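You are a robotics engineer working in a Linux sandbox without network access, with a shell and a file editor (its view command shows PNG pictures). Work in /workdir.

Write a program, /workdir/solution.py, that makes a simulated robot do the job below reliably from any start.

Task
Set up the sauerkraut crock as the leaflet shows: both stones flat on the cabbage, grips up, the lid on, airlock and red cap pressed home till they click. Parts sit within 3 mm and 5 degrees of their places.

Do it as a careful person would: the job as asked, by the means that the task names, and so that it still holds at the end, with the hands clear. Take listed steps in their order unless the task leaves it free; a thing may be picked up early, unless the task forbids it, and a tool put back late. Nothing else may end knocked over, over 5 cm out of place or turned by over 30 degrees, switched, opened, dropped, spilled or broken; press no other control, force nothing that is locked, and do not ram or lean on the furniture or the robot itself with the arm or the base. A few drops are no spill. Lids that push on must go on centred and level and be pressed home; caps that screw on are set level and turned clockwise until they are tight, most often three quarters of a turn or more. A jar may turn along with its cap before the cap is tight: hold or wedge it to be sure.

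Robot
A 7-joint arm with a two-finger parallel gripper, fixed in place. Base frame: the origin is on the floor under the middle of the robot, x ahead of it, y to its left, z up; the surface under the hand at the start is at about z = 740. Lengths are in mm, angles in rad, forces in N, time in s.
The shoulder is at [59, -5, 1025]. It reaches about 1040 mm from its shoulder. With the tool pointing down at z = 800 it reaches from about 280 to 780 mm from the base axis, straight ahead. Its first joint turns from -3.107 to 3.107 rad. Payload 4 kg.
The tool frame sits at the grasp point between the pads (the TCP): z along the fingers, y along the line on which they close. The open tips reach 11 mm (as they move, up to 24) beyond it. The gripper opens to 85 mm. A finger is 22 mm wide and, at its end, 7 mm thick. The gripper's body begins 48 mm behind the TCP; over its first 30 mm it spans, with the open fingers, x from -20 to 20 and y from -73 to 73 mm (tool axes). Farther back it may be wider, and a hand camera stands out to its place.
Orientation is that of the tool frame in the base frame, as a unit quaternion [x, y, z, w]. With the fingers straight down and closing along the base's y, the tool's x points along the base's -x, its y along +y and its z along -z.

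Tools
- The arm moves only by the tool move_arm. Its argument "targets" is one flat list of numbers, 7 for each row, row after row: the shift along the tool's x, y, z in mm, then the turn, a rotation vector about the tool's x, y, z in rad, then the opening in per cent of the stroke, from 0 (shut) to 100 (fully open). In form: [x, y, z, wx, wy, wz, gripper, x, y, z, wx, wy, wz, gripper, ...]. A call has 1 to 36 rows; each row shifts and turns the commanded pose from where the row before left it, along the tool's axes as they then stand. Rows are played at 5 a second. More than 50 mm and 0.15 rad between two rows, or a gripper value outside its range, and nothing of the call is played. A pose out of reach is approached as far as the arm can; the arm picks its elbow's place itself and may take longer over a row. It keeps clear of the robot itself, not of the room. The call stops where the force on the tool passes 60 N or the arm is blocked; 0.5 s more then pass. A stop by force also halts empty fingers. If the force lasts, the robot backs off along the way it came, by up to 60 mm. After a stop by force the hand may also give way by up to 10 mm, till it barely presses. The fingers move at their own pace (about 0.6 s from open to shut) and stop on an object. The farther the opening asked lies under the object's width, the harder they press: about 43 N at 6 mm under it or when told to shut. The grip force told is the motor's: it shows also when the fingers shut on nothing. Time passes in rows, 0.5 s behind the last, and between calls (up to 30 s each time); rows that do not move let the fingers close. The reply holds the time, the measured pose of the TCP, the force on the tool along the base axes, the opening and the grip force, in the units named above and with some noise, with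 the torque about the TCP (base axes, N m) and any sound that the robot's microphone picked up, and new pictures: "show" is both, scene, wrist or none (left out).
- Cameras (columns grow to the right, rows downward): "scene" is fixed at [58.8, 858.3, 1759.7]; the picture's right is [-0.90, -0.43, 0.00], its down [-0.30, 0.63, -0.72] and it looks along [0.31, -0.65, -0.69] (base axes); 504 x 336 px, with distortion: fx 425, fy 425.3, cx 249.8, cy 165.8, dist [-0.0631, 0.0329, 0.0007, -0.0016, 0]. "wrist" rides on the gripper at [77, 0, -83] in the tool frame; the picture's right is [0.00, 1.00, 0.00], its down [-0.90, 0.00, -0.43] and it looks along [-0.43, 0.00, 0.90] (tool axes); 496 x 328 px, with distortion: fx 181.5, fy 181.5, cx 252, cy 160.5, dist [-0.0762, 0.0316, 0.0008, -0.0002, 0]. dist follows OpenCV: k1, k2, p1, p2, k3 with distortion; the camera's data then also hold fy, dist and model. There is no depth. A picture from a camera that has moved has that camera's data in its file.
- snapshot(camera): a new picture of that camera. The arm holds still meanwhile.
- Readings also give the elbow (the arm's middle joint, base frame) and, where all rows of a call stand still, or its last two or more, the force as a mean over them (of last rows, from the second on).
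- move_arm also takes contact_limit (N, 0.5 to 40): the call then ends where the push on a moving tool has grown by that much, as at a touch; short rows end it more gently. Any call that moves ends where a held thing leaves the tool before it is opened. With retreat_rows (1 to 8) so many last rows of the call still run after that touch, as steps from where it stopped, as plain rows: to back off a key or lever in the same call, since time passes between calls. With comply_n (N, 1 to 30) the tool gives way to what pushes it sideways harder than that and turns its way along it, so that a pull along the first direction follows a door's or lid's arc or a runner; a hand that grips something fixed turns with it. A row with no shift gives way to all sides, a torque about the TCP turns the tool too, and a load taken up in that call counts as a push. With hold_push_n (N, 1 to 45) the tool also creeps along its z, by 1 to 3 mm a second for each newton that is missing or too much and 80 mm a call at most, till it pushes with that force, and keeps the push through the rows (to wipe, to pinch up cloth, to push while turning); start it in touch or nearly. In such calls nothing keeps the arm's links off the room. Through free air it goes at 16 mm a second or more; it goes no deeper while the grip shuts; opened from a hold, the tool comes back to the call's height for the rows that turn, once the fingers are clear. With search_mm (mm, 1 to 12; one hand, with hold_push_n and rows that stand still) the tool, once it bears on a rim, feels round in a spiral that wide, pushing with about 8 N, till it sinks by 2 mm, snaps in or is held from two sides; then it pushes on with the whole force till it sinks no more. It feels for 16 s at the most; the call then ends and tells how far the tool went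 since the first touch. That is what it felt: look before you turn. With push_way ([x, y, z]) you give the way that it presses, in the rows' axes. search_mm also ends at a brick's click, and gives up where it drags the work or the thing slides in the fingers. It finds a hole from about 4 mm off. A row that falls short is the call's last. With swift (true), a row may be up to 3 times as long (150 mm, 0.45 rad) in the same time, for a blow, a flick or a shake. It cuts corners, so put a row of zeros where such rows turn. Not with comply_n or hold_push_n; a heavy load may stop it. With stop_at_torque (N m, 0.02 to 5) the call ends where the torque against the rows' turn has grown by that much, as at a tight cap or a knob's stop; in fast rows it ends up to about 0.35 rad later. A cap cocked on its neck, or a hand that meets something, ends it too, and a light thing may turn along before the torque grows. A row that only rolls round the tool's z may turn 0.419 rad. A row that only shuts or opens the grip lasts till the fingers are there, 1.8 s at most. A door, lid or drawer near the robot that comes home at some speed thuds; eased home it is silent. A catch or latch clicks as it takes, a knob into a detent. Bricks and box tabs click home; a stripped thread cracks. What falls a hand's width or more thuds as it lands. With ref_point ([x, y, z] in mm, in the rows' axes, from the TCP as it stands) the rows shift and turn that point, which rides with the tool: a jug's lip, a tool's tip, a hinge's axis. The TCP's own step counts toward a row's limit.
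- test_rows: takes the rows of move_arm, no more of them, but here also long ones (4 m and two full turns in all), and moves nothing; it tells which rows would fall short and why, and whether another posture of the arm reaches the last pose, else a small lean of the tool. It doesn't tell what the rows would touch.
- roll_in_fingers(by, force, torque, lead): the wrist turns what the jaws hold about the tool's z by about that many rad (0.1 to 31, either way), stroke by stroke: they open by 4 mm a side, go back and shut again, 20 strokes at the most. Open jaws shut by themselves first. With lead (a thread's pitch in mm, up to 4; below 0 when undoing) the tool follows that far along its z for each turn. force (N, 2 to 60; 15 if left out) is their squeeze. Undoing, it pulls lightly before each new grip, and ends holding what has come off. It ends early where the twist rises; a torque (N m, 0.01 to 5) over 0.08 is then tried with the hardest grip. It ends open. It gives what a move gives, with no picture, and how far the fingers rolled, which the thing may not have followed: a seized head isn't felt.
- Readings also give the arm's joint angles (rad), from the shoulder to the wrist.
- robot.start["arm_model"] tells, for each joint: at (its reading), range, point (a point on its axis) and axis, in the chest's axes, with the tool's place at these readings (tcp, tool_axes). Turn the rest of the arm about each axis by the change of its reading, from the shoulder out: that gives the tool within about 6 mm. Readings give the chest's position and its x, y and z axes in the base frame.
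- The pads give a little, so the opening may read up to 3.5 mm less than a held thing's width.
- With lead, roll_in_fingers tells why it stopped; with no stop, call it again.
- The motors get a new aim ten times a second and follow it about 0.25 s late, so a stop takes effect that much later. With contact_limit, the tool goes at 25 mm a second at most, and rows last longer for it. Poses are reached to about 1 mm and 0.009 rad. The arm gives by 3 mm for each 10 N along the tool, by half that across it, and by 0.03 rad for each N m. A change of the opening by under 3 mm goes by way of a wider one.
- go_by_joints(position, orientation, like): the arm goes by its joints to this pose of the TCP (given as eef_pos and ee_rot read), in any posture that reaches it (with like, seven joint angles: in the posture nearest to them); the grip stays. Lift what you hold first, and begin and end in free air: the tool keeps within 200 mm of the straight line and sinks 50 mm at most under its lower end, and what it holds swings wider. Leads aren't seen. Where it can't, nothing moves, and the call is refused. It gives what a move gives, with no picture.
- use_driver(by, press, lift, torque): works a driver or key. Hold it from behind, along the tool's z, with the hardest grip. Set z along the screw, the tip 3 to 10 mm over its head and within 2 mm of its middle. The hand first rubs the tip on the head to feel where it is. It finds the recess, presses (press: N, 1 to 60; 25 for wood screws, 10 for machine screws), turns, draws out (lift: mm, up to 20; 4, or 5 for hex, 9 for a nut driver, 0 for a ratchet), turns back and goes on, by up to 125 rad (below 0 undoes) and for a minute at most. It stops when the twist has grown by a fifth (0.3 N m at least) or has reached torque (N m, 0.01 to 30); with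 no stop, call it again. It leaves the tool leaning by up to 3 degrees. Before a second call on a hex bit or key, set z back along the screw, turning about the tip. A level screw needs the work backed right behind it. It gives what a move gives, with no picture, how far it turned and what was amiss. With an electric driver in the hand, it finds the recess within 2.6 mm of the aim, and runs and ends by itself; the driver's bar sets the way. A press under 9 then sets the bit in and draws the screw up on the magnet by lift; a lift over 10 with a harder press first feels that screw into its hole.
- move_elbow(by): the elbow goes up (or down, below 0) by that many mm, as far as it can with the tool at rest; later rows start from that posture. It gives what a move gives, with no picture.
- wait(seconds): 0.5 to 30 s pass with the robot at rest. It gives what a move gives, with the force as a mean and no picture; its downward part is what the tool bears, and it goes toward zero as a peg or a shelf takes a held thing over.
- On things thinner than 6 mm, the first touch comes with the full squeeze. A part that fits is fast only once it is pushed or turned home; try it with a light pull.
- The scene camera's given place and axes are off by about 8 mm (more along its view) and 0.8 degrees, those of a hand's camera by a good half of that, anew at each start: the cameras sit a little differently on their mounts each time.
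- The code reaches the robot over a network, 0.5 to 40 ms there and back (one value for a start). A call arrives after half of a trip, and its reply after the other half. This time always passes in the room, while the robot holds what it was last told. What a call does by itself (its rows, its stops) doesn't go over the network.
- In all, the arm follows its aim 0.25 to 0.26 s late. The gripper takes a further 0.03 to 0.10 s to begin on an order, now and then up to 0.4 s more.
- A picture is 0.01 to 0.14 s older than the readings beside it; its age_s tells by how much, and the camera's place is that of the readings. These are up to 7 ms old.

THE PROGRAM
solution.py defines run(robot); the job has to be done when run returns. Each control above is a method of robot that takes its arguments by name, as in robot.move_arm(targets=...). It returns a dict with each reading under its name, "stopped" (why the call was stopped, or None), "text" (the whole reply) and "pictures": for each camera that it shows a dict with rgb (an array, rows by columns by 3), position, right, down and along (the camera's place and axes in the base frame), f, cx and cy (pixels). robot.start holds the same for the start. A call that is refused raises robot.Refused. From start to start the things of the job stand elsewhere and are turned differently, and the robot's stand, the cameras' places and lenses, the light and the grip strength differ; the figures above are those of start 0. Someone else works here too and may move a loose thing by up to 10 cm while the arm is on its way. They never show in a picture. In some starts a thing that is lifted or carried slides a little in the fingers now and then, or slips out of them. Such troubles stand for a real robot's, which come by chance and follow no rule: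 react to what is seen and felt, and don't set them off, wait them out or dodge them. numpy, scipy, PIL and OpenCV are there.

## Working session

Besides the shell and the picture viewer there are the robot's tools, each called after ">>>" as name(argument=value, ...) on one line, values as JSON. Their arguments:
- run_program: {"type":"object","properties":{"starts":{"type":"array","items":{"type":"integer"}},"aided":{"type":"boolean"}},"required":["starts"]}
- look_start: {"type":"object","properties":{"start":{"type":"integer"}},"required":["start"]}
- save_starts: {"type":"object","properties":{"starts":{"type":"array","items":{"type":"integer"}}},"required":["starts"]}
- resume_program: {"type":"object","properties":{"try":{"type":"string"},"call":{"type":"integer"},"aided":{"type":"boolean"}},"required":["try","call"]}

Start 0 reads:
time_s: 0.0
eef_pos: [470.9, -271.4, 1073.3]
ee_rot: [0.0, 1.0, 0.0, 0.0]
wrist_force: [0.1, 0.6, -0.7]
moment: [-0.01, 0.02, 0.04]
opening: 85.1
grip_force: 0.1
joint angles: [-0.236, 0.469, 0.6, 1.222, -0.258, 1.525, -2.346]
elbow: [246.9, -52.5, 1398.8]
chest position: [-0.0, -0.0, 1024.8]
chest axes: [[1.0, 0.0, 0.0], [0.0, 1.0, 0.0], [0.0, 0.0, 1.0]]
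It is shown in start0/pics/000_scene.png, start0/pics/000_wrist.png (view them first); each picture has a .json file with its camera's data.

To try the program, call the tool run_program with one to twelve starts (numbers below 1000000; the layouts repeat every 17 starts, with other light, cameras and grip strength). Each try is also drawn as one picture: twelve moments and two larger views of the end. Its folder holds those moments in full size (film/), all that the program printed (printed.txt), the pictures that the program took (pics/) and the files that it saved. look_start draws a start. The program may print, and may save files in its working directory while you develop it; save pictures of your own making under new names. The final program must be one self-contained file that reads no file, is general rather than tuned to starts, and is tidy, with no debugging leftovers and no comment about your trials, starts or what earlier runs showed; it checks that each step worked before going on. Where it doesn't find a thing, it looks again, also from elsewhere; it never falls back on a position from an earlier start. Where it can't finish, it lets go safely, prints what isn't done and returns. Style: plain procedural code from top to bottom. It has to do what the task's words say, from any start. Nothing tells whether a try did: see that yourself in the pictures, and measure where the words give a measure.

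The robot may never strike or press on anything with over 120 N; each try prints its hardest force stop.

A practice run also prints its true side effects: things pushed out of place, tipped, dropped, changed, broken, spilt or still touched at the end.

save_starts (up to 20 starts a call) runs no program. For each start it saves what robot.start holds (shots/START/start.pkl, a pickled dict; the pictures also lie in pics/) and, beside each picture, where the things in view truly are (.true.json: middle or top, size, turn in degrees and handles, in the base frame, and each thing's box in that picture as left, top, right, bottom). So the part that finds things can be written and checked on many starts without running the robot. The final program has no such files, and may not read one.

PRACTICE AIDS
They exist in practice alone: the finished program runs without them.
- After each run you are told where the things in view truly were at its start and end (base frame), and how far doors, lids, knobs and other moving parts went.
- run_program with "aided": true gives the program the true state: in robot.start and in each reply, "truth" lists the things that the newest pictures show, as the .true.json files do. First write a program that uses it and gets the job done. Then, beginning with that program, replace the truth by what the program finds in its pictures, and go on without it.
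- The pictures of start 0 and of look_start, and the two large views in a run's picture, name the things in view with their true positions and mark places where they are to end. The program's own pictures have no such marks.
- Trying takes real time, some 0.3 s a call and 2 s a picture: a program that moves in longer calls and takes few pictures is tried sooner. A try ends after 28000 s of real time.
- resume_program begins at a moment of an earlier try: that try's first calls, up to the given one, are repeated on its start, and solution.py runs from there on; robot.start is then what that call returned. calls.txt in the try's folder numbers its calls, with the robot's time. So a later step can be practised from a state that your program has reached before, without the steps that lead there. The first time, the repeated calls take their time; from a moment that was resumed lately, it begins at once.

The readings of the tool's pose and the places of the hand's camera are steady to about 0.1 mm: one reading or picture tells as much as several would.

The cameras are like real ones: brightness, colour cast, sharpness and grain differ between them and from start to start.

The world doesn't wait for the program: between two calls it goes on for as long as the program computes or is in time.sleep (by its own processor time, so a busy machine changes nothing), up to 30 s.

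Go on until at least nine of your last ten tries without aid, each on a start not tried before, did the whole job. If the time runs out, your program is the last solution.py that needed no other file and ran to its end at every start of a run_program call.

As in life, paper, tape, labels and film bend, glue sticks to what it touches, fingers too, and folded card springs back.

```bash
cd /workdir; ls -laR . | head -50; cat start0/pics/*.json; nproc; free -g
```

```text
.:
total 16
drwxr-xr-x  4 agent agent 4096 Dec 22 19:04 .
drwxr-xr-x 22 root  root  4096 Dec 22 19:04 ..
drwxr-xr-x  2 agent agent 4096 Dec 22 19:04 pics
drwxr-xr-x  3 agent agent 4096 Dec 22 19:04 start0

./pics:
total 8
drwxr-xr-x 2 agent agent 4096 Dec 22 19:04 .
drwxr-xr-x 4 agent agent 4096 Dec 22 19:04 ..

./start0:
total 12
drwxr-xr-x 3 agent agent 4096 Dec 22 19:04 .
drwxr-xr-x 4 agent agent 4096 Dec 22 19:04 ..
drwxr-xr-x 2 agent agent 4096 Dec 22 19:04 pics

./start0/pics:
total 460
drwxr-xr-x 2 agent agent   4096 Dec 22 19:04 .
drwxr-xr-x 3 agent agent   4096 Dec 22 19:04 ..
-rw-r--r-- 1 agent agent    275 Jan  1  1970 000_scene.json
-rw-r--r-- 1 agent agent 242084 Jan  1  1970 000_scene.png
-rw-r--r-- 1 agent agent    273 Jan  1  1970 000_wrist.json
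-rw-r--r-- 1 agent agent 206066 Jan  1  1970 000_wrist.png
{"position": [58.8, 858.3, 1759.7], "right": [-0.9021, -0.4315, 0.0], "down": [-0.2998, 0.6269, -0.7191], "along": [0.3103, -0.6487, -0.6949], "f": 425.0, "cx": 249.8, "cy": 165.8, "fy": 425.3, "dist": [-0.0631, 0.0329, 0.0007, -0.0016, 0], "model": "radial", "age_s": 0.086}{"position": [394.5, -270.6, 1156.6], "right": [-0.0029, 1.0, 0.0006], "down": [0.9027, 0.0024, 0.4303], "along": [0.4303, 0.0017, -0.9027], "f": 181.5, "cx": 252.0, "cy": 160.5, "fy": 181.5, "dist": [-0.0762, 0.0316, 0.0008, -0.0002, 0], "model": "radial", "age_s": 0.025}2
               total        used        free      shared  buff/cache   available
Mem:               3           0           3           0           0           3
Swap:              0           0           0
```

View /workdir/start0/pics/000_scene.png

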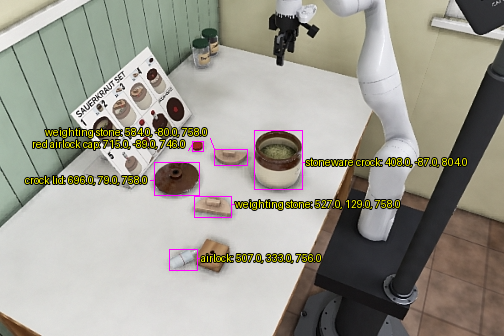

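View /workdir/start0/pics/000_wrist.png

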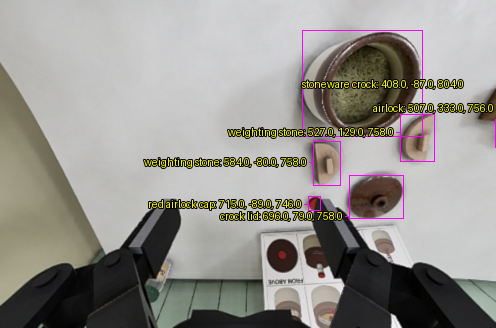

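>>> save_starts(starts=[0,1,2,3,4,5,6,7,8,9,10,11,12,13,14,15,16])

```text
shots/0: start.pkl, pics/000_scene.true.json, pics/000_wrist.true.json
shots/1: start.pkl, pics/000_scene.true.json, pics/000_wrist.true.json
shots/2: start.pkl, pics/000_scene.true.json, pics/000_wrist.true.json
shots/3: start.pkl, pics/000_scene.true.json, pics/000_wrist.true.json
shots/4: start.pkl, pics/000_scene.true.json, pics/000_wrist.true.json
shots/5: start.pkl, pics/000_scene.true.json, pics/000_wrist.true.json
shots/6: start.pkl, pics/000_scene.true.json, pics/000_wrist.true.json
shots/7: start.pkl, pics/000_scene.true.json, pics/000_wrist.true.json
shots/8: start.pkl, pics/000_scene.true.json, pics/000_wrist.true.json
shots/9: start.pkl, pics/000_scene.true.json, pics/000_wrist.true.json
shots/10: start.pkl, pics/000_scene.true.json, pics/000_wrist.true.json
shots/11: start.pkl, pics/000_scene.true.json, pics/000_wrist.true.json
shots/12: start.pkl, pics/000_scene.true.json, pics/000_wrist.true.json
shots/13: start.pkl, pics/000_scene.true.json, pics/000_wrist.true.json
shots/14: start.pkl, pics/000_scene.true.json, pics/000_wrist.true.json
shots/15: start.pkl, pics/000_scene.true.json, pics/000_wrist.true.json
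shots/16: start.pkl, pics/000_scene.true.json, pics/000_wrist.true.json
```

>>> look_start(start=1)

```text
time_s: 0.0
eef_pos: [323.8, -326.6, 1094.2]
ee_rot: [0.0, 1.0, 0.0, 0.0]
wrist_force: [0.4, -0.4, 0.1]
moment: [0.02, -0.01, -0.02]
opening: 85.0
grip_force: 0.1
joint angles: [-0.904, 0.257, -0.012, 1.403, 0.003, 1.482, -2.25]
elbow: [123.8, -89.5, 1431.5]
chest position: [-0.1, 0.0, 1024.9]
chest axes: [[1.0, -0.0002, 0.0], [0.0002, 1.0, 0.0], [0.0, 0.0, 1.0]]
pictures: runs/002_start1/pics/000_scene.png, runs/002_start1/pics/000_wrist.png
```

```bash
cd /workdir; ls -R shots/0 runs; cat shots/0/pics/*.true.json; python3 -c "
import pickle
d=pickle.load(open('shots/0/start.pkl','rb'))
for k,v in d.items():
    if k=='pictures':
        for c,p in v.items():
            print(c,{a:(b if a!='rgb' else b.shape) for a,b in p.items()})
    else: print(k,v)
"; python3 -V; pip list 2>/dev/null
```

```text
runs:
002_start1

runs/002_start1:
pics

runs/002_start1/pics:
000_scene.json
000_scene.png
000_wrist.json
000_wrist.png

shots/0:
pics
start.pkl

shots/0/pics:
000_scene.json
000_scene.png
000_scene.true.json
000_wrist.json
000_wrist.png
000_wrist.true.json
{"time_s": 0.0, "things": [{"name": "stoneware crock", "centre": [408.0, -87.0, 804.0], "size": [152.0, 152.0, 128.0], "yaw": -78.0, "tilt": 0, "foot_top_z": [740.0, 868.0], "box": [254, 130, 302, 189]}, {"name": "weighting stone", "centre": [527.0, 129.0, 758.0], "size": [117.0, 57.0, 36.0], "yaw": -166.0, "tilt": 0, "foot_top_z": [740.0, 776.0], "box": [194, 196, 231, 217]}, {"name": "weighting stone", "centre": [584.0, -80.0, 758.0], "size": [117.0, 57.0, 36.0], "yaw": 14.0, "tilt": 0, "foot_top_z": [740.0, 776.0], "box": [214, 149, 247, 165]}, {"name": "crock lid", "centre": [696.0, 79.0, 758.0], "size": [147.0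, 147.0, 36.0], "yaw": -97.0, "tilt": 0, "foot_top_z": [740.0, 776.0], "box": [154, 162, 199, 195]}, {"name": "airlock", "centre": [507.0, 333.0, 756.0], "size": [32.0, 31.0, 84.0], "yaw": 151.0, "tilt": 90, "foot_top_z": [740.0, 771.0], "box": [169, 249, 197, 270]}, {"name": "red airlock cap", "centre": [715.0, -89.0, 746.0], "size": [38.0, 38.0, 13.0], "yaw": 89.0, "tilt": 0, "foot_top_z": [740.0, 753.0], "box": [192, 141, 203, 151]}]}{"time_s": 0.0, "things": [{"name": "stoneware crock", "centre": [408.0, -87.0, 804.0], "size": [152.0, 152.0, 128.0], "yaw": -78.0, "tilt": 0, "foot_top_z": [740.0, 868.0], "box": [302, 30, 422, 136]}, {"name": "weighting stone", "centre": [527.0, 129.0, 758.0], "size": [117.0, 57.0, 36.0], "yaw": -166.0, "tilt": 0, "foot_top_z": [740.0, 776.0], "box": [400, 114, 434, 161]}, {"name": "weighting stone", "centre": [584.0, -80.0, 758.0], "size": [117.0, 57.0, 36.0], "yaw": 14.0, "tilt": 0, "foot_top_z": [740.0, 776.0], "box": [313, 141, 340, 185]}, {"name": "crock lid", "centre": [696.0, 79.0, 758.0], "size": [147.0, 147.0, 36.0], "yaw": -97.0, "tilt": 0, "foot_top_z": [740.0, 776.0], "box": [349, 175, 403, 218]}, {"name": "airlock", "centre": [507.0, 333.0, 756.0], "size": [32.0, 31.0, 84.0], "yaw": 151.0, "tilt": 90, "foot_top_z": [740.0, 771.0], "box": [495, 123, 517, 147]}, {"name": "red airlock cap", "centre": [715.0, -89.0, 746.0], "size": [38.0, 38.0, 13.0], "yaw": 89.0, "tilt": 0, "foot_top_z": [740.0, 753.0], "box": [308, 196, 320, 210]}]}stopped None
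text time_s: 0.0
eef_pos: [470.9, -271.4, 1073.3]
ee_rot: [0.0, 1.0, 0.0, 0.0]
wrist_force: [0.1, 0.6, -0.7]
moment: [-0.01, 0.02, 0.04]
opening: 85.1
grip_force: 0.1
joint angles: [-0.236, 0.469, 0.6, 1.222, -0.258, 1.525, -2.346]
elbow: [246.9, -52.5, 1398.8]
chest position: [-0.0, -0.0, 1024.8]
chest axes: [[1.0, 0.0, 0.0], [0.0, 1.0, 0.0], [0.0, 0.0, 1.0]]
time_s 0.0
eef_pos [470.9, -271.4, 1073.3]
ee_rot [0.0, 1.0, 0.0, 0.0]
wrist_force [0.1, 0.6, -0.7]
moment [-0.01, 0.02, 0.04]
opening 85.1
grip_force 0.1
joint angles [-0.236, 0.469, 0.6, 1.222, -0.258, 1.525, -2.346]
elbow [246.9, -52.5, 1398.8]
chest position [-0.0, -0.0, 1024.8]
chest axes [[1.0, 0.0, 0.0], [0.0, 1.0, 0.0], [0.0, 0.0, 1.0]]
scene {'position': array([  58.8,  858.3, 1759.7]), 'right': array([-0.9021, -0.4315,  0.    ]), 'down': array([-0.2998,  0.6269, -0.7191]), 'along': array([ 0.3103, -0.6487, -0.6949]), 'f': 425.0, 'cx': 249.8, 'cy': 165.8, 'fy': 425.3, 'dist': array([-0.0631,  0.0329,  0.0007, -0.0016,  0.    ]), 'model': 'radial', 'age_s': 0.086, 'rgb': (336, 504, 3)}
wrist {'position': array([ 394.5, -270.6, 1156.6]), 'right': array([-2.9e-03,  1.0e+00,  6.0e-04]), 'down': array([0.9027, 0.0024, 0.4303]), 'along': array([ 0.4303,  0.0017, -0.9027]), 'f': 181.5, 'cx': 252.0, 'cy': 160.5, 'fy': 181.5, 'dist': array([-0.0762,  0.0316,  0.0008, -0.0002,  0.    ]), 'model': 'radial', 'age_s': 0.025, 'rgb': (328, 496, 3)}
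arm_model {'at': [-0.23614, 0.4688, 0.60004, 1.22103, -0.25866, 1.52559, -2.34555], 'range': [[-3.05433, 3.05433], [-2.19911, 2.19911], [-3.05433, 3.05433], [0.03491, 2.53073], [-3.05433, 3.05433], [-2.04204, 2.04204], [-3.05433, 3.05433]], 'point': [[60.0, 0.0, -128.4], [58.7, -5.2, 0.0], [149.7, -33.7, 187.7], [246.4, -51.6, 373.7], [396.5, -196.0, 362.8], [470.6, -271.5, 358.0], [470.9, -271.4, 190.6]], 'axis': [[0.0, 0.0, 1.0], [0.234, 0.9722, 0.0], [-0.4393, 0.1057, -0.8921], [0.6829, 0.6845, -0.2551], [-0.6989, 0.7138, 0.0447], [0.7146, 0.6996, 0.0005], [-0.0007, 0.0001, 1.0]], 'slides': [False, False, False, False, False, False, False], 'tcp': [471.0, -271.4, 48.5], 'tool_axes': [[-1.0, 0.0, -0.0007], [0.0, 1.0, 0.0], [0.0007, -0.0001, -1.0]]}
Python 3.13.15
```

View /workdir/runs/002_start1/pics/000_scene.png

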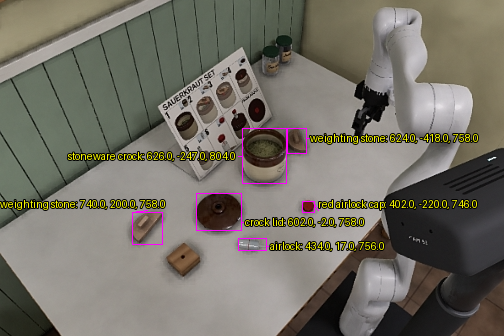

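```bash
cd /workdir; mkdir -p dev viz; cat > dev/mont.py <<'E'
import cv2,numpy as np,sys
def mont(ims,cols,out,scale=1):
    h=max(i.shape[0] for i in ims);w=max(i.shape[1] for i in ims)
    rows=(len(ims)+cols-1)//cols
    M=np.zeros((rows*h,cols*w,3),np.uint8)
    for k,i in enumerate(ims):
        M[k//cols*h:k//cols*h+i.shape[0],k%cols*w:k%cols*w+i.shape[1]]=i
    if scale!=1: M=cv2.resize(M,None,fx=scale,fy=scale,interpolation=cv2.INTER_CUBIC if scale>1 else cv2.INTER_AREA)
    cv2.imwrite(out,M)
if __name__=='__main__':
    out,cols,scale=sys.argv[1],int(sys.argv[2]),float(sys.argv[3])
    mont([cv2.imread(f) for f in sys.argv[4:]],cols,out,scale)
E
python3 dev/mont.py viz/a.png 3 1 $(for i in 0 1 2 3 4 5 6 7 8; do echo shots/$i/pics/000_scene.png; done)
python3 dev/mont.py viz/b.png 3 1 $(for i in 9 10 11 12 13 14 15 16; do echo shots/$i/pics/000_scene.png; done)
python3 - <<'E'
import json,pickle
for s in range(17):
    d=pickle.load(open(f'shots/{s}/start.pkl','rb'))
    print(s,d['eef_pos'],d['chest position'],d['pictures']['scene']['position'],d['pictures']['scene']['f'],d['pictures']['wrist']['f'],d['pictures']['wrist']['rgb'].shape,d['pictures']['scene']['rgb'].shape)
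    for t in json.load(open(f'shots/{s}/pics/000_scene.true.json'))['things']:
        print('   ',t['name'][:12].ljust(12),t['centre'],t['size'],t['yaw'],t['tilt'],t['foot_top_z'])
E
```

```text
0 [470.9, -271.4, 1073.3] [-0.0, -0.0, 1024.8] [  58.8  858.3 1759.7] 425.0 181.5 (328, 496, 3) (336, 504, 3)
    stoneware cr [408.0, -87.0, 804.0] [152.0, 152.0, 128.0] -78.0 0 [740.0, 868.0]
    weighting st [527.0, 129.0, 758.0] [117.0, 57.0, 36.0] -166.0 0 [740.0, 776.0]
    weighting st [584.0, -80.0, 758.0] [117.0, 57.0, 36.0] 14.0 0 [740.0, 776.0]
    crock lid    [696.0, 79.0, 758.0] [147.0, 147.0, 36.0] -97.0 0 [740.0, 776.0]
    airlock      [507.0, 333.0, 756.0] [32.0, 31.0, 84.0] 151.0 90 [740.0, 771.0]
    red airlock  [715.0, -89.0, 746.0] [38.0, 38.0, 13.0] 89.0 0 [740.0, 753.0]
1 [323.8, -326.6, 1094.2] [-0.1, 0.0, 1024.9] [ -19.2  503.1 1905.5] 425.0 181.5 (328, 496, 3) (336, 504, 3)
    stoneware cr [626.0, -247.0, 804.0] [152.0, 152.0, 128.0] -70.0 0 [740.0, 868.0]
    weighting st [740.0, 200.0, 758.0] [117.0, 57.0, 36.0] -76.0 0 [740.0, 776.0]
    weighting st [624.0, -418.0, 758.0] [117.0, 57.0, 36.0] -37.0 0 [740.0, 776.0]
    crock lid    [602.0, -2.0, 758.0] [147.0, 147.0, 36.0] -135.0 0 [740.0, 776.0]
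    airlock      [434.0, 17.0, 756.0] [32.0, 31.0, 84.0] 124.0 90 [740.0, 771.0]
    red airlock  [402.0, -220.0, 746.0] [38.0, 38.0, 13.0] -87.0 0 [740.0, 753.0]
2 [459.6, 19.9, 1047.2] [0.1, 0.0, 1024.6] [ 306.3  580.9 1601.4] 308.8 181.5 (328, 496, 3) (336, 504, 3)
    stoneware cr [703.0, -37.0, 804.0] [152.0, 152.0, 128.0] 89.0 0 [740.0, 868.0]
    weighting st [519.0, 150.0, 758.0] [117.0, 57.0, 36.0] 43.0 0 [740.0, 776.0]
    weighting st [718.0, -196.0, 758.0] [117.0, 57.0, 36.0] 68.0 0 [740.0, 776.0]
    crock lid    [735.0, 206.0, 758.0] [147.0, 147.0, 36.0] -90.0 0 [740.0, 776.0]
    airlock      [517.0, 386.0, 756.0] [32.0, 31.0, 84.0] 27.0 90 [740.0, 771.0]
    red airlock  [583.0, -87.0, 746.0] [38.0, 38.0, 13.0] 25.0 0 [740.0, 753.0]
3 [445.5, 61.1, 1033.8] [0.0, 0.1, 1024.9] [ 259.4 -714.9 1515.6] 425.0 181.5 (328, 496, 3) (336, 504, 3)
    stoneware cr [656.0, -176.0, 804.0] [152.0, 152.0, 128.0] 5.0 0 [740.0, 868.0]
    weighting st [488.0, -35.0, 758.0] [117.0, 57.0, 36.0] 6.0 0 [740.0, 776.0]
    weighting st [413.0, -288.0, 758.0] [117.0, 57.0, 36.0] -158.0 0 [740.0, 776.0]
    crock lid    [694.0, 41.0, 758.0] [147.0, 147.0, 36.0] -104.0 0 [740.0, 776.0]
    airlock      [532.0, 84.0, 756.0] [32.0, 31.0, 84.0] -105.0 90 [740.0, 771.0]
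    red airlock  [730.0, -312.0, 746.0] [38.0, 38.0, 13.0] 79.0 0 [740.0, 753.0]
    airlock hold [600.0, 195.0, 756.0] [70.0, 70.0, 32.0] -90.0 0 [740.0, 772.0]
4 [441.4, -129.6, 1111.6] [-0.1, -0.2, 1024.7] [ 417.   750.1 1376.6] 343.4 181.5 (328, 496, 3) (336, 504, 3)
    stoneware cr [662.0, -17.0, 804.0] [152.0, 152.0, 128.0] 83.0 0 [740.0, 868.0]
    weighting st [408.0, 182.0, 758.0] [117.0, 57.0, 36.0] 16.0 0 [740.0, 776.0]
    weighting st [515.0, -207.0, 758.0] [117.0, 57.0, 36.0] -97.0 0 [740.0, 776.0]
    crock lid    [734.0, 319.0, 758.0] [147.0, 147.0, 36.0] 92.0 0 [740.0, 776.0]
    airlock      [562.0, 152.0, 756.0] [32.0, 31.0, 84.0] -49.0 90 [740.0, 771.0]
    red airlock  [466.0, -32.0, 746.0] [38.0, 38.0, 13.0] -95.0 0 [740.0, 753.0]
5 [459.5, -7.1, 1097.0] [-0.0, -0.0, 1024.8] [ 123.   578.6 1878.1] 425.0 181.5 (328, 496, 3) (336, 504, 3)
    stoneware cr [664.0, -126.0, 804.0] [152.0, 152.0, 128.0] -6.0 0 [740.0, 868.0]
    weighting st [457.0, 213.0, 758.0] [117.0, 57.0, 36.0] -105.0 0 [740.0, 776.0]
    weighting st [463.0, -259.0, 758.0] [117.0, 57.0, 36.0] 115.0 0 [740.0, 776.0]
    crock lid    [668.0, 69.0, 758.0] [147.0, 147.0, 36.0] -1.0 0 [740.0, 776.0]
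    airlock      [776.0, 217.0, 756.0] [32.0, 31.0, 84.0] -142.0 90 [735.0, 777.0]
    red airlock  [800.0, -117.0, 746.0] [38.0, 38.0, 13.0] 145.0 0 [740.0, 753.0]
6 [358.4, 260.6, 1098.3] [-0.0, 0.0, 1024.9] [-146.  -786.1 1667.2] 425.0 181.5 (328, 496, 3) (336, 504, 3)
    stoneware cr [664.0, -145.0, 804.0] [152.0, 152.0, 128.0] 158.0 0 [740.0, 868.0]
    weighting st [435.0, -42.0, 758.0] [117.0, 57.0, 36.0] -164.0 0 [740.0, 776.0]
    weighting st [743.0, -357.0, 758.0] [117.0, 57.0, 36.0] 66.0 0 [740.0, 776.0]
    crock lid    [701.0, 89.0, 758.0] [147.0, 147.0, 36.0] -86.0 0 [740.0, 776.0]
    airlock      [527.0, 206.0, 756.0] [32.0, 31.0, 84.0] 131.0 90 [740.0, 771.0]
    red airlock  [472.0, -296.0, 746.0] [38.0, 38.0, 13.0] -1.0 0 [740.0, 753.0]
    airlock hold [565.0, 144.0, 756.0] [70.0, 70.0, 32.0] -93.0 0 [740.0, 772.0]
7 [474.6, -264.6, 1038.6] [0.0, -0.1, 1024.8] [ 329.5  407.2 1595.1] 337.7 181.5 (328, 496, 3) (336, 504, 3)
    stoneware cr [708.0, -128.0, 804.0] [152.0, 152.0, 128.0] -119.0 0 [740.0, 868.0]
    weighting st [458.0, -43.0, 758.0] [117.0, 57.0, 36.0] 47.0 0 [740.0, 776.0]
    weighting st [524.0, -242.0, 758.0] [117.0, 57.0, 36.0] 129.0 0 [740.0, 776.0]
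    crock lid    [525.0, 133.0, 758.0] [147.0, 147.0, 36.0] -18.0 0 [740.0, 776.0]
    airlock      [797.0, 192.0, 756.0] [32.0, 31.0, 84.0] 113.0 90 [735.0, 777.0]
    red airlock  [768.0, -323.0, 746.0] [38.0, 38.0, 13.0] 55.0 0 [740.0, 753.0]
8 [456.7, 88.4, 1069.3] [-0.1, -0.0, 1024.8] [ 770.2 -243.6 1351.6] 377.9 181.5 (328, 496, 3) (336, 504, 3)
    stoneware cr [538.0, 478.0, 804.0] [152.0, 152.0, 128.0] -44.0 0 [740.0, 868.0]
    weighting st [352.0, 426.0, 758.0] [117.0, 57.0, 36.0] 132.0 0 [740.0, 776.0]
    weighting st [675.0, 246.0, 758.0] [117.0, 57.0, 36.0] 29.0 0 [740.0, 776.0]
    crock lid    [494.0, 715.0, 758.0] [147.0, 147.0, 36.0] -44.0 0 [740.0, 776.0]
    airlock      [353.0, 637.0, 756.0] [32.0, 31.0, 84.0] -144.0 90 [735.0, 777.0]
    red airlock  [696.0, 519.0, 746.0] [38.0, 38.0, 13.0] -110.0 0 [740.0, 753.0]
9 [460.0, 1.4, 1023.3] [0.0, 0.0, 1024.8] [ 121.6  927.3 1722.2] 425.0 181.5 (328, 496, 3) (336, 504, 3)
    stoneware cr [584.0, -77.0, 804.0] [152.0, 152.0, 128.0] 100.0 0 [740.0, 868.0]
    weighting st [754.0, 100.0, 758.0] [117.0, 57.0, 36.0] -31.0 0 [740.0, 776.0]
    weighting st [756.0, -200.0, 758.0] [117.0, 57.0, 36.0] 56.0 0 [740.0, 776.0]
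    crock lid    [764.0, 322.0, 758.0] [147.0, 147.0, 36.0] -22.0 0 [740.0, 776.0]
    airlock      [505.0, 308.0, 756.0] [32.0, 31.0, 84.0] -179.0 90 [740.0, 771.0]
    red airlock  [586.0, -221.0, 746.0] [38.0, 38.0, 13.0] -61.0 0 [740.0, 753.0]
10 [369.7, 295.1, 1129.7] [-0.1, -0.0, 1025.1] [ 111.4 -599.2 1857.3] 425.0 181.5 (328, 496, 3) (336, 504, 3)
    stoneware cr [608.0, 65.0, 804.0] [152.0, 152.0, 128.0] 87.0 0 [740.0, 868.0]
    weighting st [482.0, 240.0, 758.0] [117.0, 57.0, 36.0] -165.0 0 [740.0, 776.0]
    weighting st [693.0, -189.0, 758.0] [117.0, 57.0, 36.0] 14.0 0 [740.0, 776.0]
    crock lid    [676.0, 251.0, 758.0] [147.0, 147.0, 36.0] 11.0 0 [740.0, 776.0]
    airlock      [505.0, 527.0, 756.0] [32.0, 31.0, 84.0] -83.0 90 [740.0, 771.0]
    red airlock  [521.0, -82.0, 746.0] [38.0, 38.0, 13.0] -76.0 0 [740.0, 753.0]
    airlock hold [550.0, 445.0, 756.0] [70.0, 70.0, 32.0] -90.0 0 [740.0, 772.0]
11 [428.3, 167.6, 1065.1] [0.2, -0.1, 1024.6] [-681.3  799.7 2063.8] 425.0 181.5 (328, 496, 3) (336, 504, 3)
    stoneware cr [560.0, 288.0, 804.0] [152.0, 152.0, 128.0] -129.0 0 [740.0, 868.0]
    weighting st [338.0, 409.0, 758.0] [117.0, 57.0, 36.0] -118.0 0 [740.0, 776.0]
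    weighting st [723.0, 433.0, 758.0] [117.0, 57.0, 36.0] 109.0 0 [740.0, 776.0]
    crock lid    [467.0, 593.0, 758.0] [147.0, 147.0, 36.0] 52.0 0 [740.0, 776.0]
    airlock      [226.0, 686.0, 756.0] [32.0, 31.0, 84.0] 108.0 90 [740.0, 771.0]
    red airlock  [578.0, 466.0, 746.0] [38.0, 38.0, 13.0] 148.0 0 [740.0, 753.0]
12 [311.3, 338.5, 1043.4] [0.2, -0.1, 1024.6] [ 596.3  -68.1 1628. ] 390.6 181.5 (328, 496, 3) (336, 504, 3)
    stoneware cr [538.0, 418.0, 804.0] [152.0, 152.0, 128.0] 152.0 0 [740.0, 868.0]
    weighting st [367.0, 493.0, 758.0] [117.0, 57.0, 36.0] -149.0 0 [740.0, 776.0]
    weighting st [609.0, 243.0, 758.0] [117.0, 57.0, 36.0] -129.0 0 [740.0, 776.0]
    crock lid    [511.0, 678.0, 758.0] [147.0, 147.0, 36.0] -42.0 0 [740.0, 776.0]
    airlock      [235.0, 488.0, 756.0] [32.0, 31.0, 84.0] 34.0 90 [734.0, 778.0]
    red airlock  [710.0, 373.0, 746.0] [38.0, 38.0, 13.0] -73.0 0 [740.0, 753.0]
    airlock hold [228.0, 592.0, 756.0] [70.0, 70.0, 32.0] -50.0 0 [740.0, 772.0]
13 [45.0, 373.6, 1113.5] [0.1, 0.0, 1024.7] [ 669.5  270.2 1565.4] 425.0 181.5 (328, 496, 3) (336, 504, 3)
    stoneware cr [186.0, 613.0, 804.0] [152.0, 152.0, 128.0] -174.0 0 [740.0, 868.0]
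    weighting st [80.0, 398.0, 758.0] [117.0, 57.0, 36.0] 51.0 0 [740.0, 776.0]
    weighting st [365.0, 495.0, 758.0] [117.0, 57.0, 36.0] 162.0 0 [740.0, 776.0]
    crock lid    [-66.0, 709.0, 758.0] [147.0, 147.0, 36.0] -81.0 0 [740.0, 776.0]
    airlock      [68.0, 540.0, 756.0] [32.0, 31.0, 84.0] 1.0 90 [740.0, 771.0]
    red airlock  [395.0, 746.0, 746.0] [38.0, 38.0, 13.0] 6.0 0 [740.0, 753.0]
14 [369.3, -302.3, 1090.2] [-0.1, -0.1, 1024.9] [ 481.6  664.  1511.5] 313.6 181.5 (328, 496, 3) (336, 504, 3)
    stoneware cr [625.0, -84.0, 804.0] [152.0, 152.0, 128.0] 99.0 0 [740.0, 868.0]
    weighting st [574.0, 115.0, 758.0] [117.0, 57.0, 36.0] 2.0 0 [740.0, 776.0]
    weighting st [493.0, -309.0, 758.0] [117.0, 57.0, 36.0] 98.0 0 [740.0, 776.0]
    crock lid    [743.0, 193.0, 758.0] [147.0, 147.0, 36.0] -90.0 0 [740.0, 776.0]
    airlock      [725.0, 364.0, 756.0] [32.0, 31.0, 84.0] 97.0 90 [735.0, 777.0]
    red airlock  [744.0, 70.0, 746.0] [38.0, 38.0, 13.0] -109.0 0 [740.0, 753.0]
15 [450.6, -91.5, 1093.8] [0.2, 0.0, 1024.8] [ 815.7 -431.  1877.8] 425.0 181.5 (328, 496, 3) (336, 504, 3)
    stoneware cr [521.0, 307.0, 804.0] [152.0, 152.0, 128.0] -42.0 0 [740.0, 868.0]
    weighting st [411.0, 509.0, 758.0] [117.0, 57.0, 36.0] 131.0 0 [740.0, 776.0]
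    weighting st [701.0, 194.0, 758.0] [117.0, 57.0, 36.0] -12.0 0 [740.0, 776.0]
    crock lid    [557.0, 574.0, 758.0] [147.0, 147.0, 36.0] -36.0 0 [740.0, 776.0]
    airlock      [298.0, 463.0, 756.0] [32.0, 31.0, 84.0] -62.0 90 [740.0, 771.0]
    red airlock  [732.0, 328.0, 746.0] [38.0, 38.0, 13.0] -153.0 0 [740.0, 753.0]
16 [219.8, -305.4, 1116.2] [-0.1, 0.1, 1024.8] [ 425.9 -759.5 1517.5] 326.9 181.5 (328, 496, 3) (336, 504, 3)
    stoneware cr [473.0, -172.0, 804.0] [152.0, 152.0, 128.0] 72.0 0 [740.0, 868.0]
    weighting st [664.0, -190.0, 758.0] [117.0, 57.0, 36.0] -72.0 0 [740.0, 776.0]
    weighting st [643.0, -420.0, 758.0] [117.0, 57.0, 36.0] 132.0 0 [740.0, 776.0]
    crock lid    [698.0, 54.0, 758.0] [147.0, 147.0, 36.0] -93.0 0 [740.0, 776.0]
    airlock      [664.0, 211.0, 756.0] [32.0, 31.0, 84.0] -4.0 90 [740.0, 771.0]
    red airlock  [815.0, -166.0, 746.0] [38.0, 38.0, 13.0] 45.0 0 [740.0, 753.0]
```

View /workdir/viz/a.png

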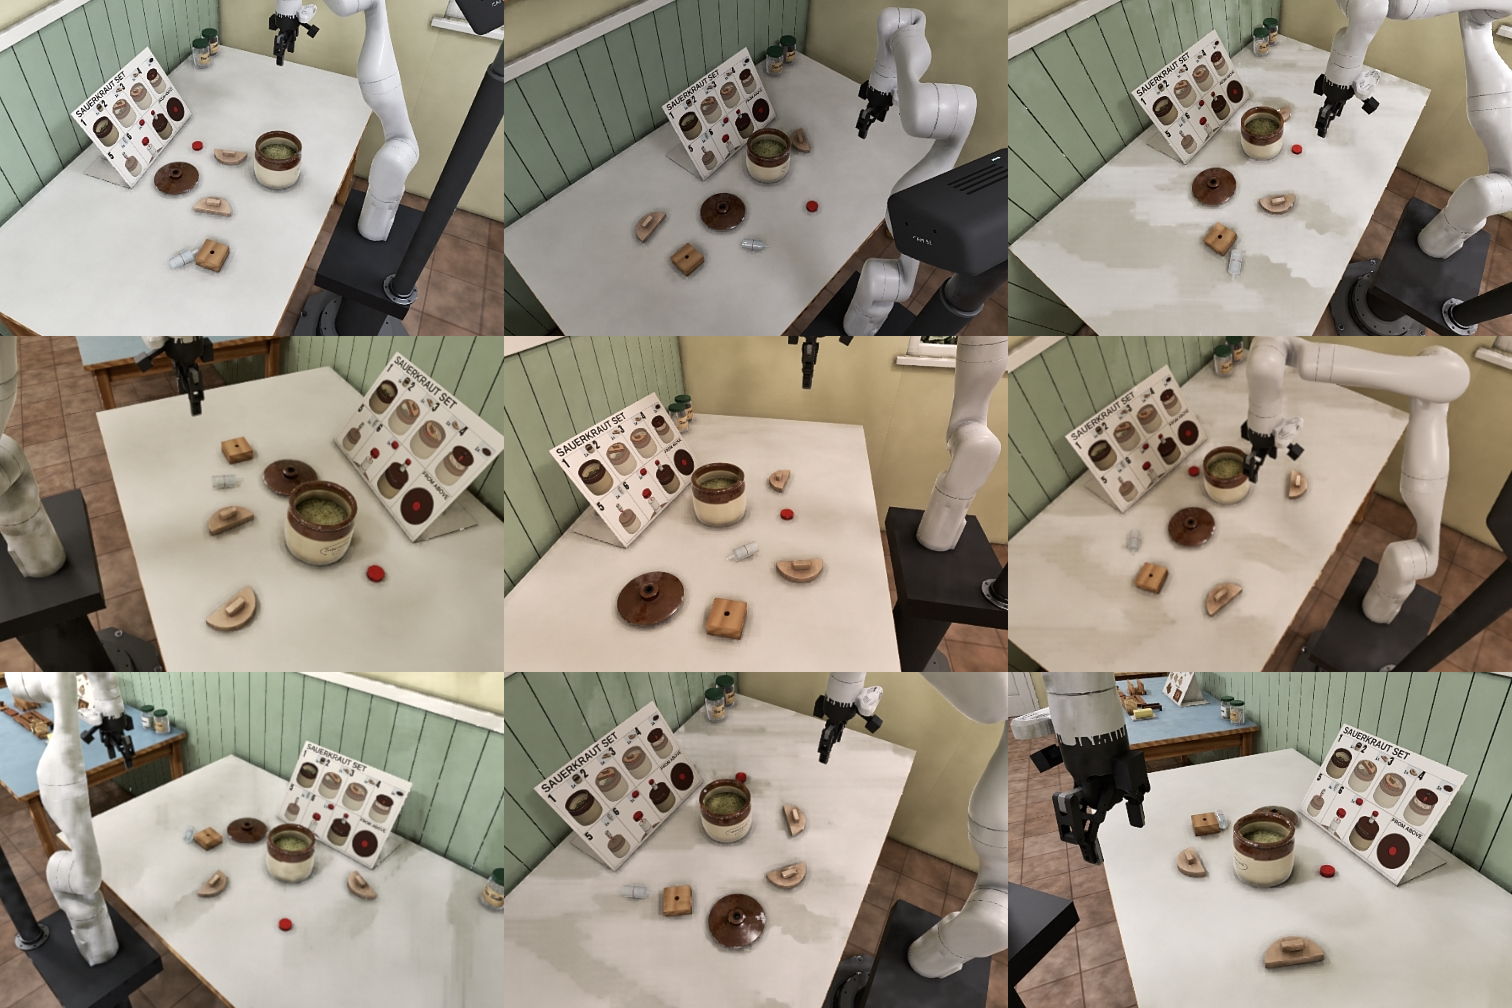

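View /workdir/viz/b.png

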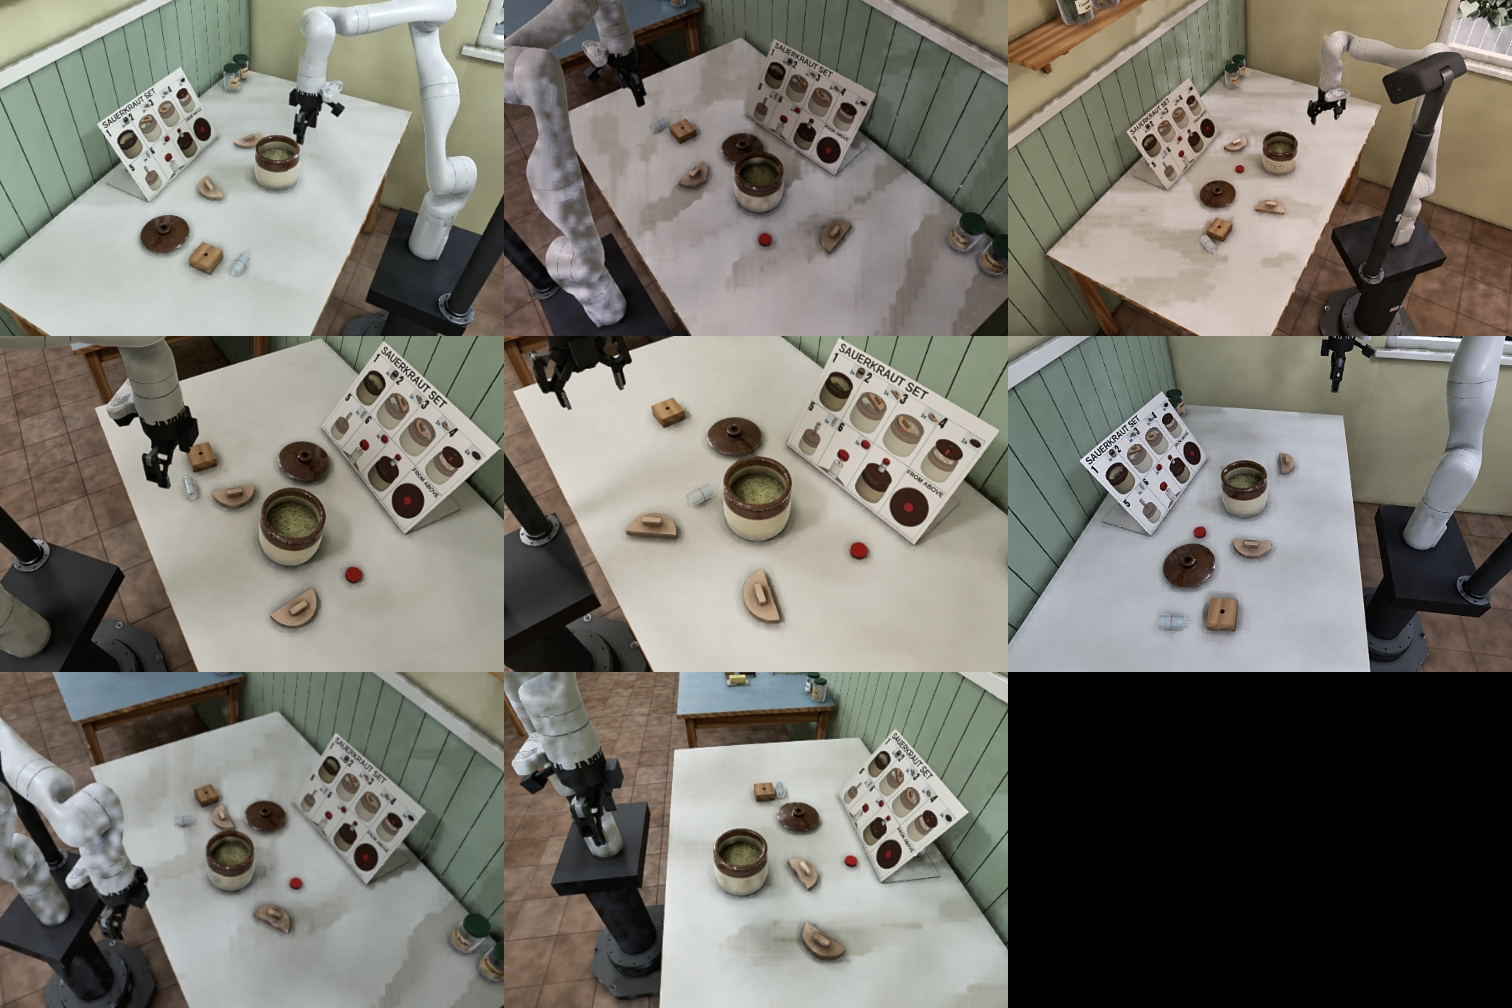

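```bash
cd /workdir; python3 dev/mont.py viz/a.png 3 1 $(for i in 0 1 2 3 4 5 6 7 8; do echo shots/$i/pics/000_wrist.png; done)
python3 dev/mont.py viz/b.png 3 1 $(for i in 9 10 11 12 13 14 15 16; do echo shots/$i/pics/000_wrist.png; done)
python3 - <<'E'
import cv2
i=cv2.imread('shots/13/pics/000_scene.png')[0:215,270:504]
cv2.imwrite('viz/c.png',cv2.resize(i,None,fx=5,fy=5,interpolation=cv2.INTER_CUBIC))
E
python3 -c "import cv2,scipy,numpy;print(cv2.__version__,scipy.__version__,numpy.__version__)"; cat shots/3/pics/000_wrist.true.json; which gcc g++
```

```text
4.12.0 1.16.1 2.3.5
{"time_s": 0.0, "things": [{"name": "stoneware crock", "centre": [656.0, -176.0, 804.0], "size": [152.0, 152.0, 128.0], "yaw": 5.0, "tilt": 0, "foot_top_z": [740.0, 868.0], "box": [93, 175, 186, 254]}, {"name": "weighting stone", "centre": [488.0, -35.0, 758.0], "size": [117.0, 57.0, 36.0], "yaw": 6.0, "tilt": 0, "foot_top_z": [740.0, 776.0], "box": [184, 111, 219, 165]}, {"name": "weighting stone", "centre": [413.0, -288.0, 758.0], "size": [117.0, 57.0, 36.0], "yaw": -158.0, "tilt": 0, "foot_top_z": [740.0, 776.0], "box": [52, 67, 111, 128]}, {"name": "crock lid", "centre": [694.0, 41.0, 758.0], "size": [147.0, 147.0, 36.0], "yaw": -104.0, "tilt": 0, "foot_top_z": [740.0, 776.0], "box": [213, 190, 269, 234]}, {"name": "airlock", "centre": [532.0, 84.0, 756.0], "size": [32.0, 31.0, 84.0], "yaw": -105.0, "tilt": 90, "foot_top_z": [740.0, 771.0], "box": [250, 138, 272, 174]}, {"name": "red airlock cap", "centre": [730.0, -312.0, 746.0], "size": [38.0, 38.0, 13.0], "yaw": 79.0, "tilt": 0, "foot_top_z": [740.0, 753.0]}, {"name": "airlock holder", "centre": [600.0, 195.0, 756.0], "size": [70.0, 70.0, 32.0], "yaw": -90.0, "tilt": 0, "foot_top_z": [740.0, 772.0], "box": [288, 168, 324, 201]}]}which: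 no gcc in (/usr/local/sbin:/usr/local/bin:/usr/sbin:/usr/bin:/sbin:/bin)
which: no g++ in (/usr/local/sbin:/usr/local/bin:/usr/sbin:/usr/bin:/sbin:/bin)
```

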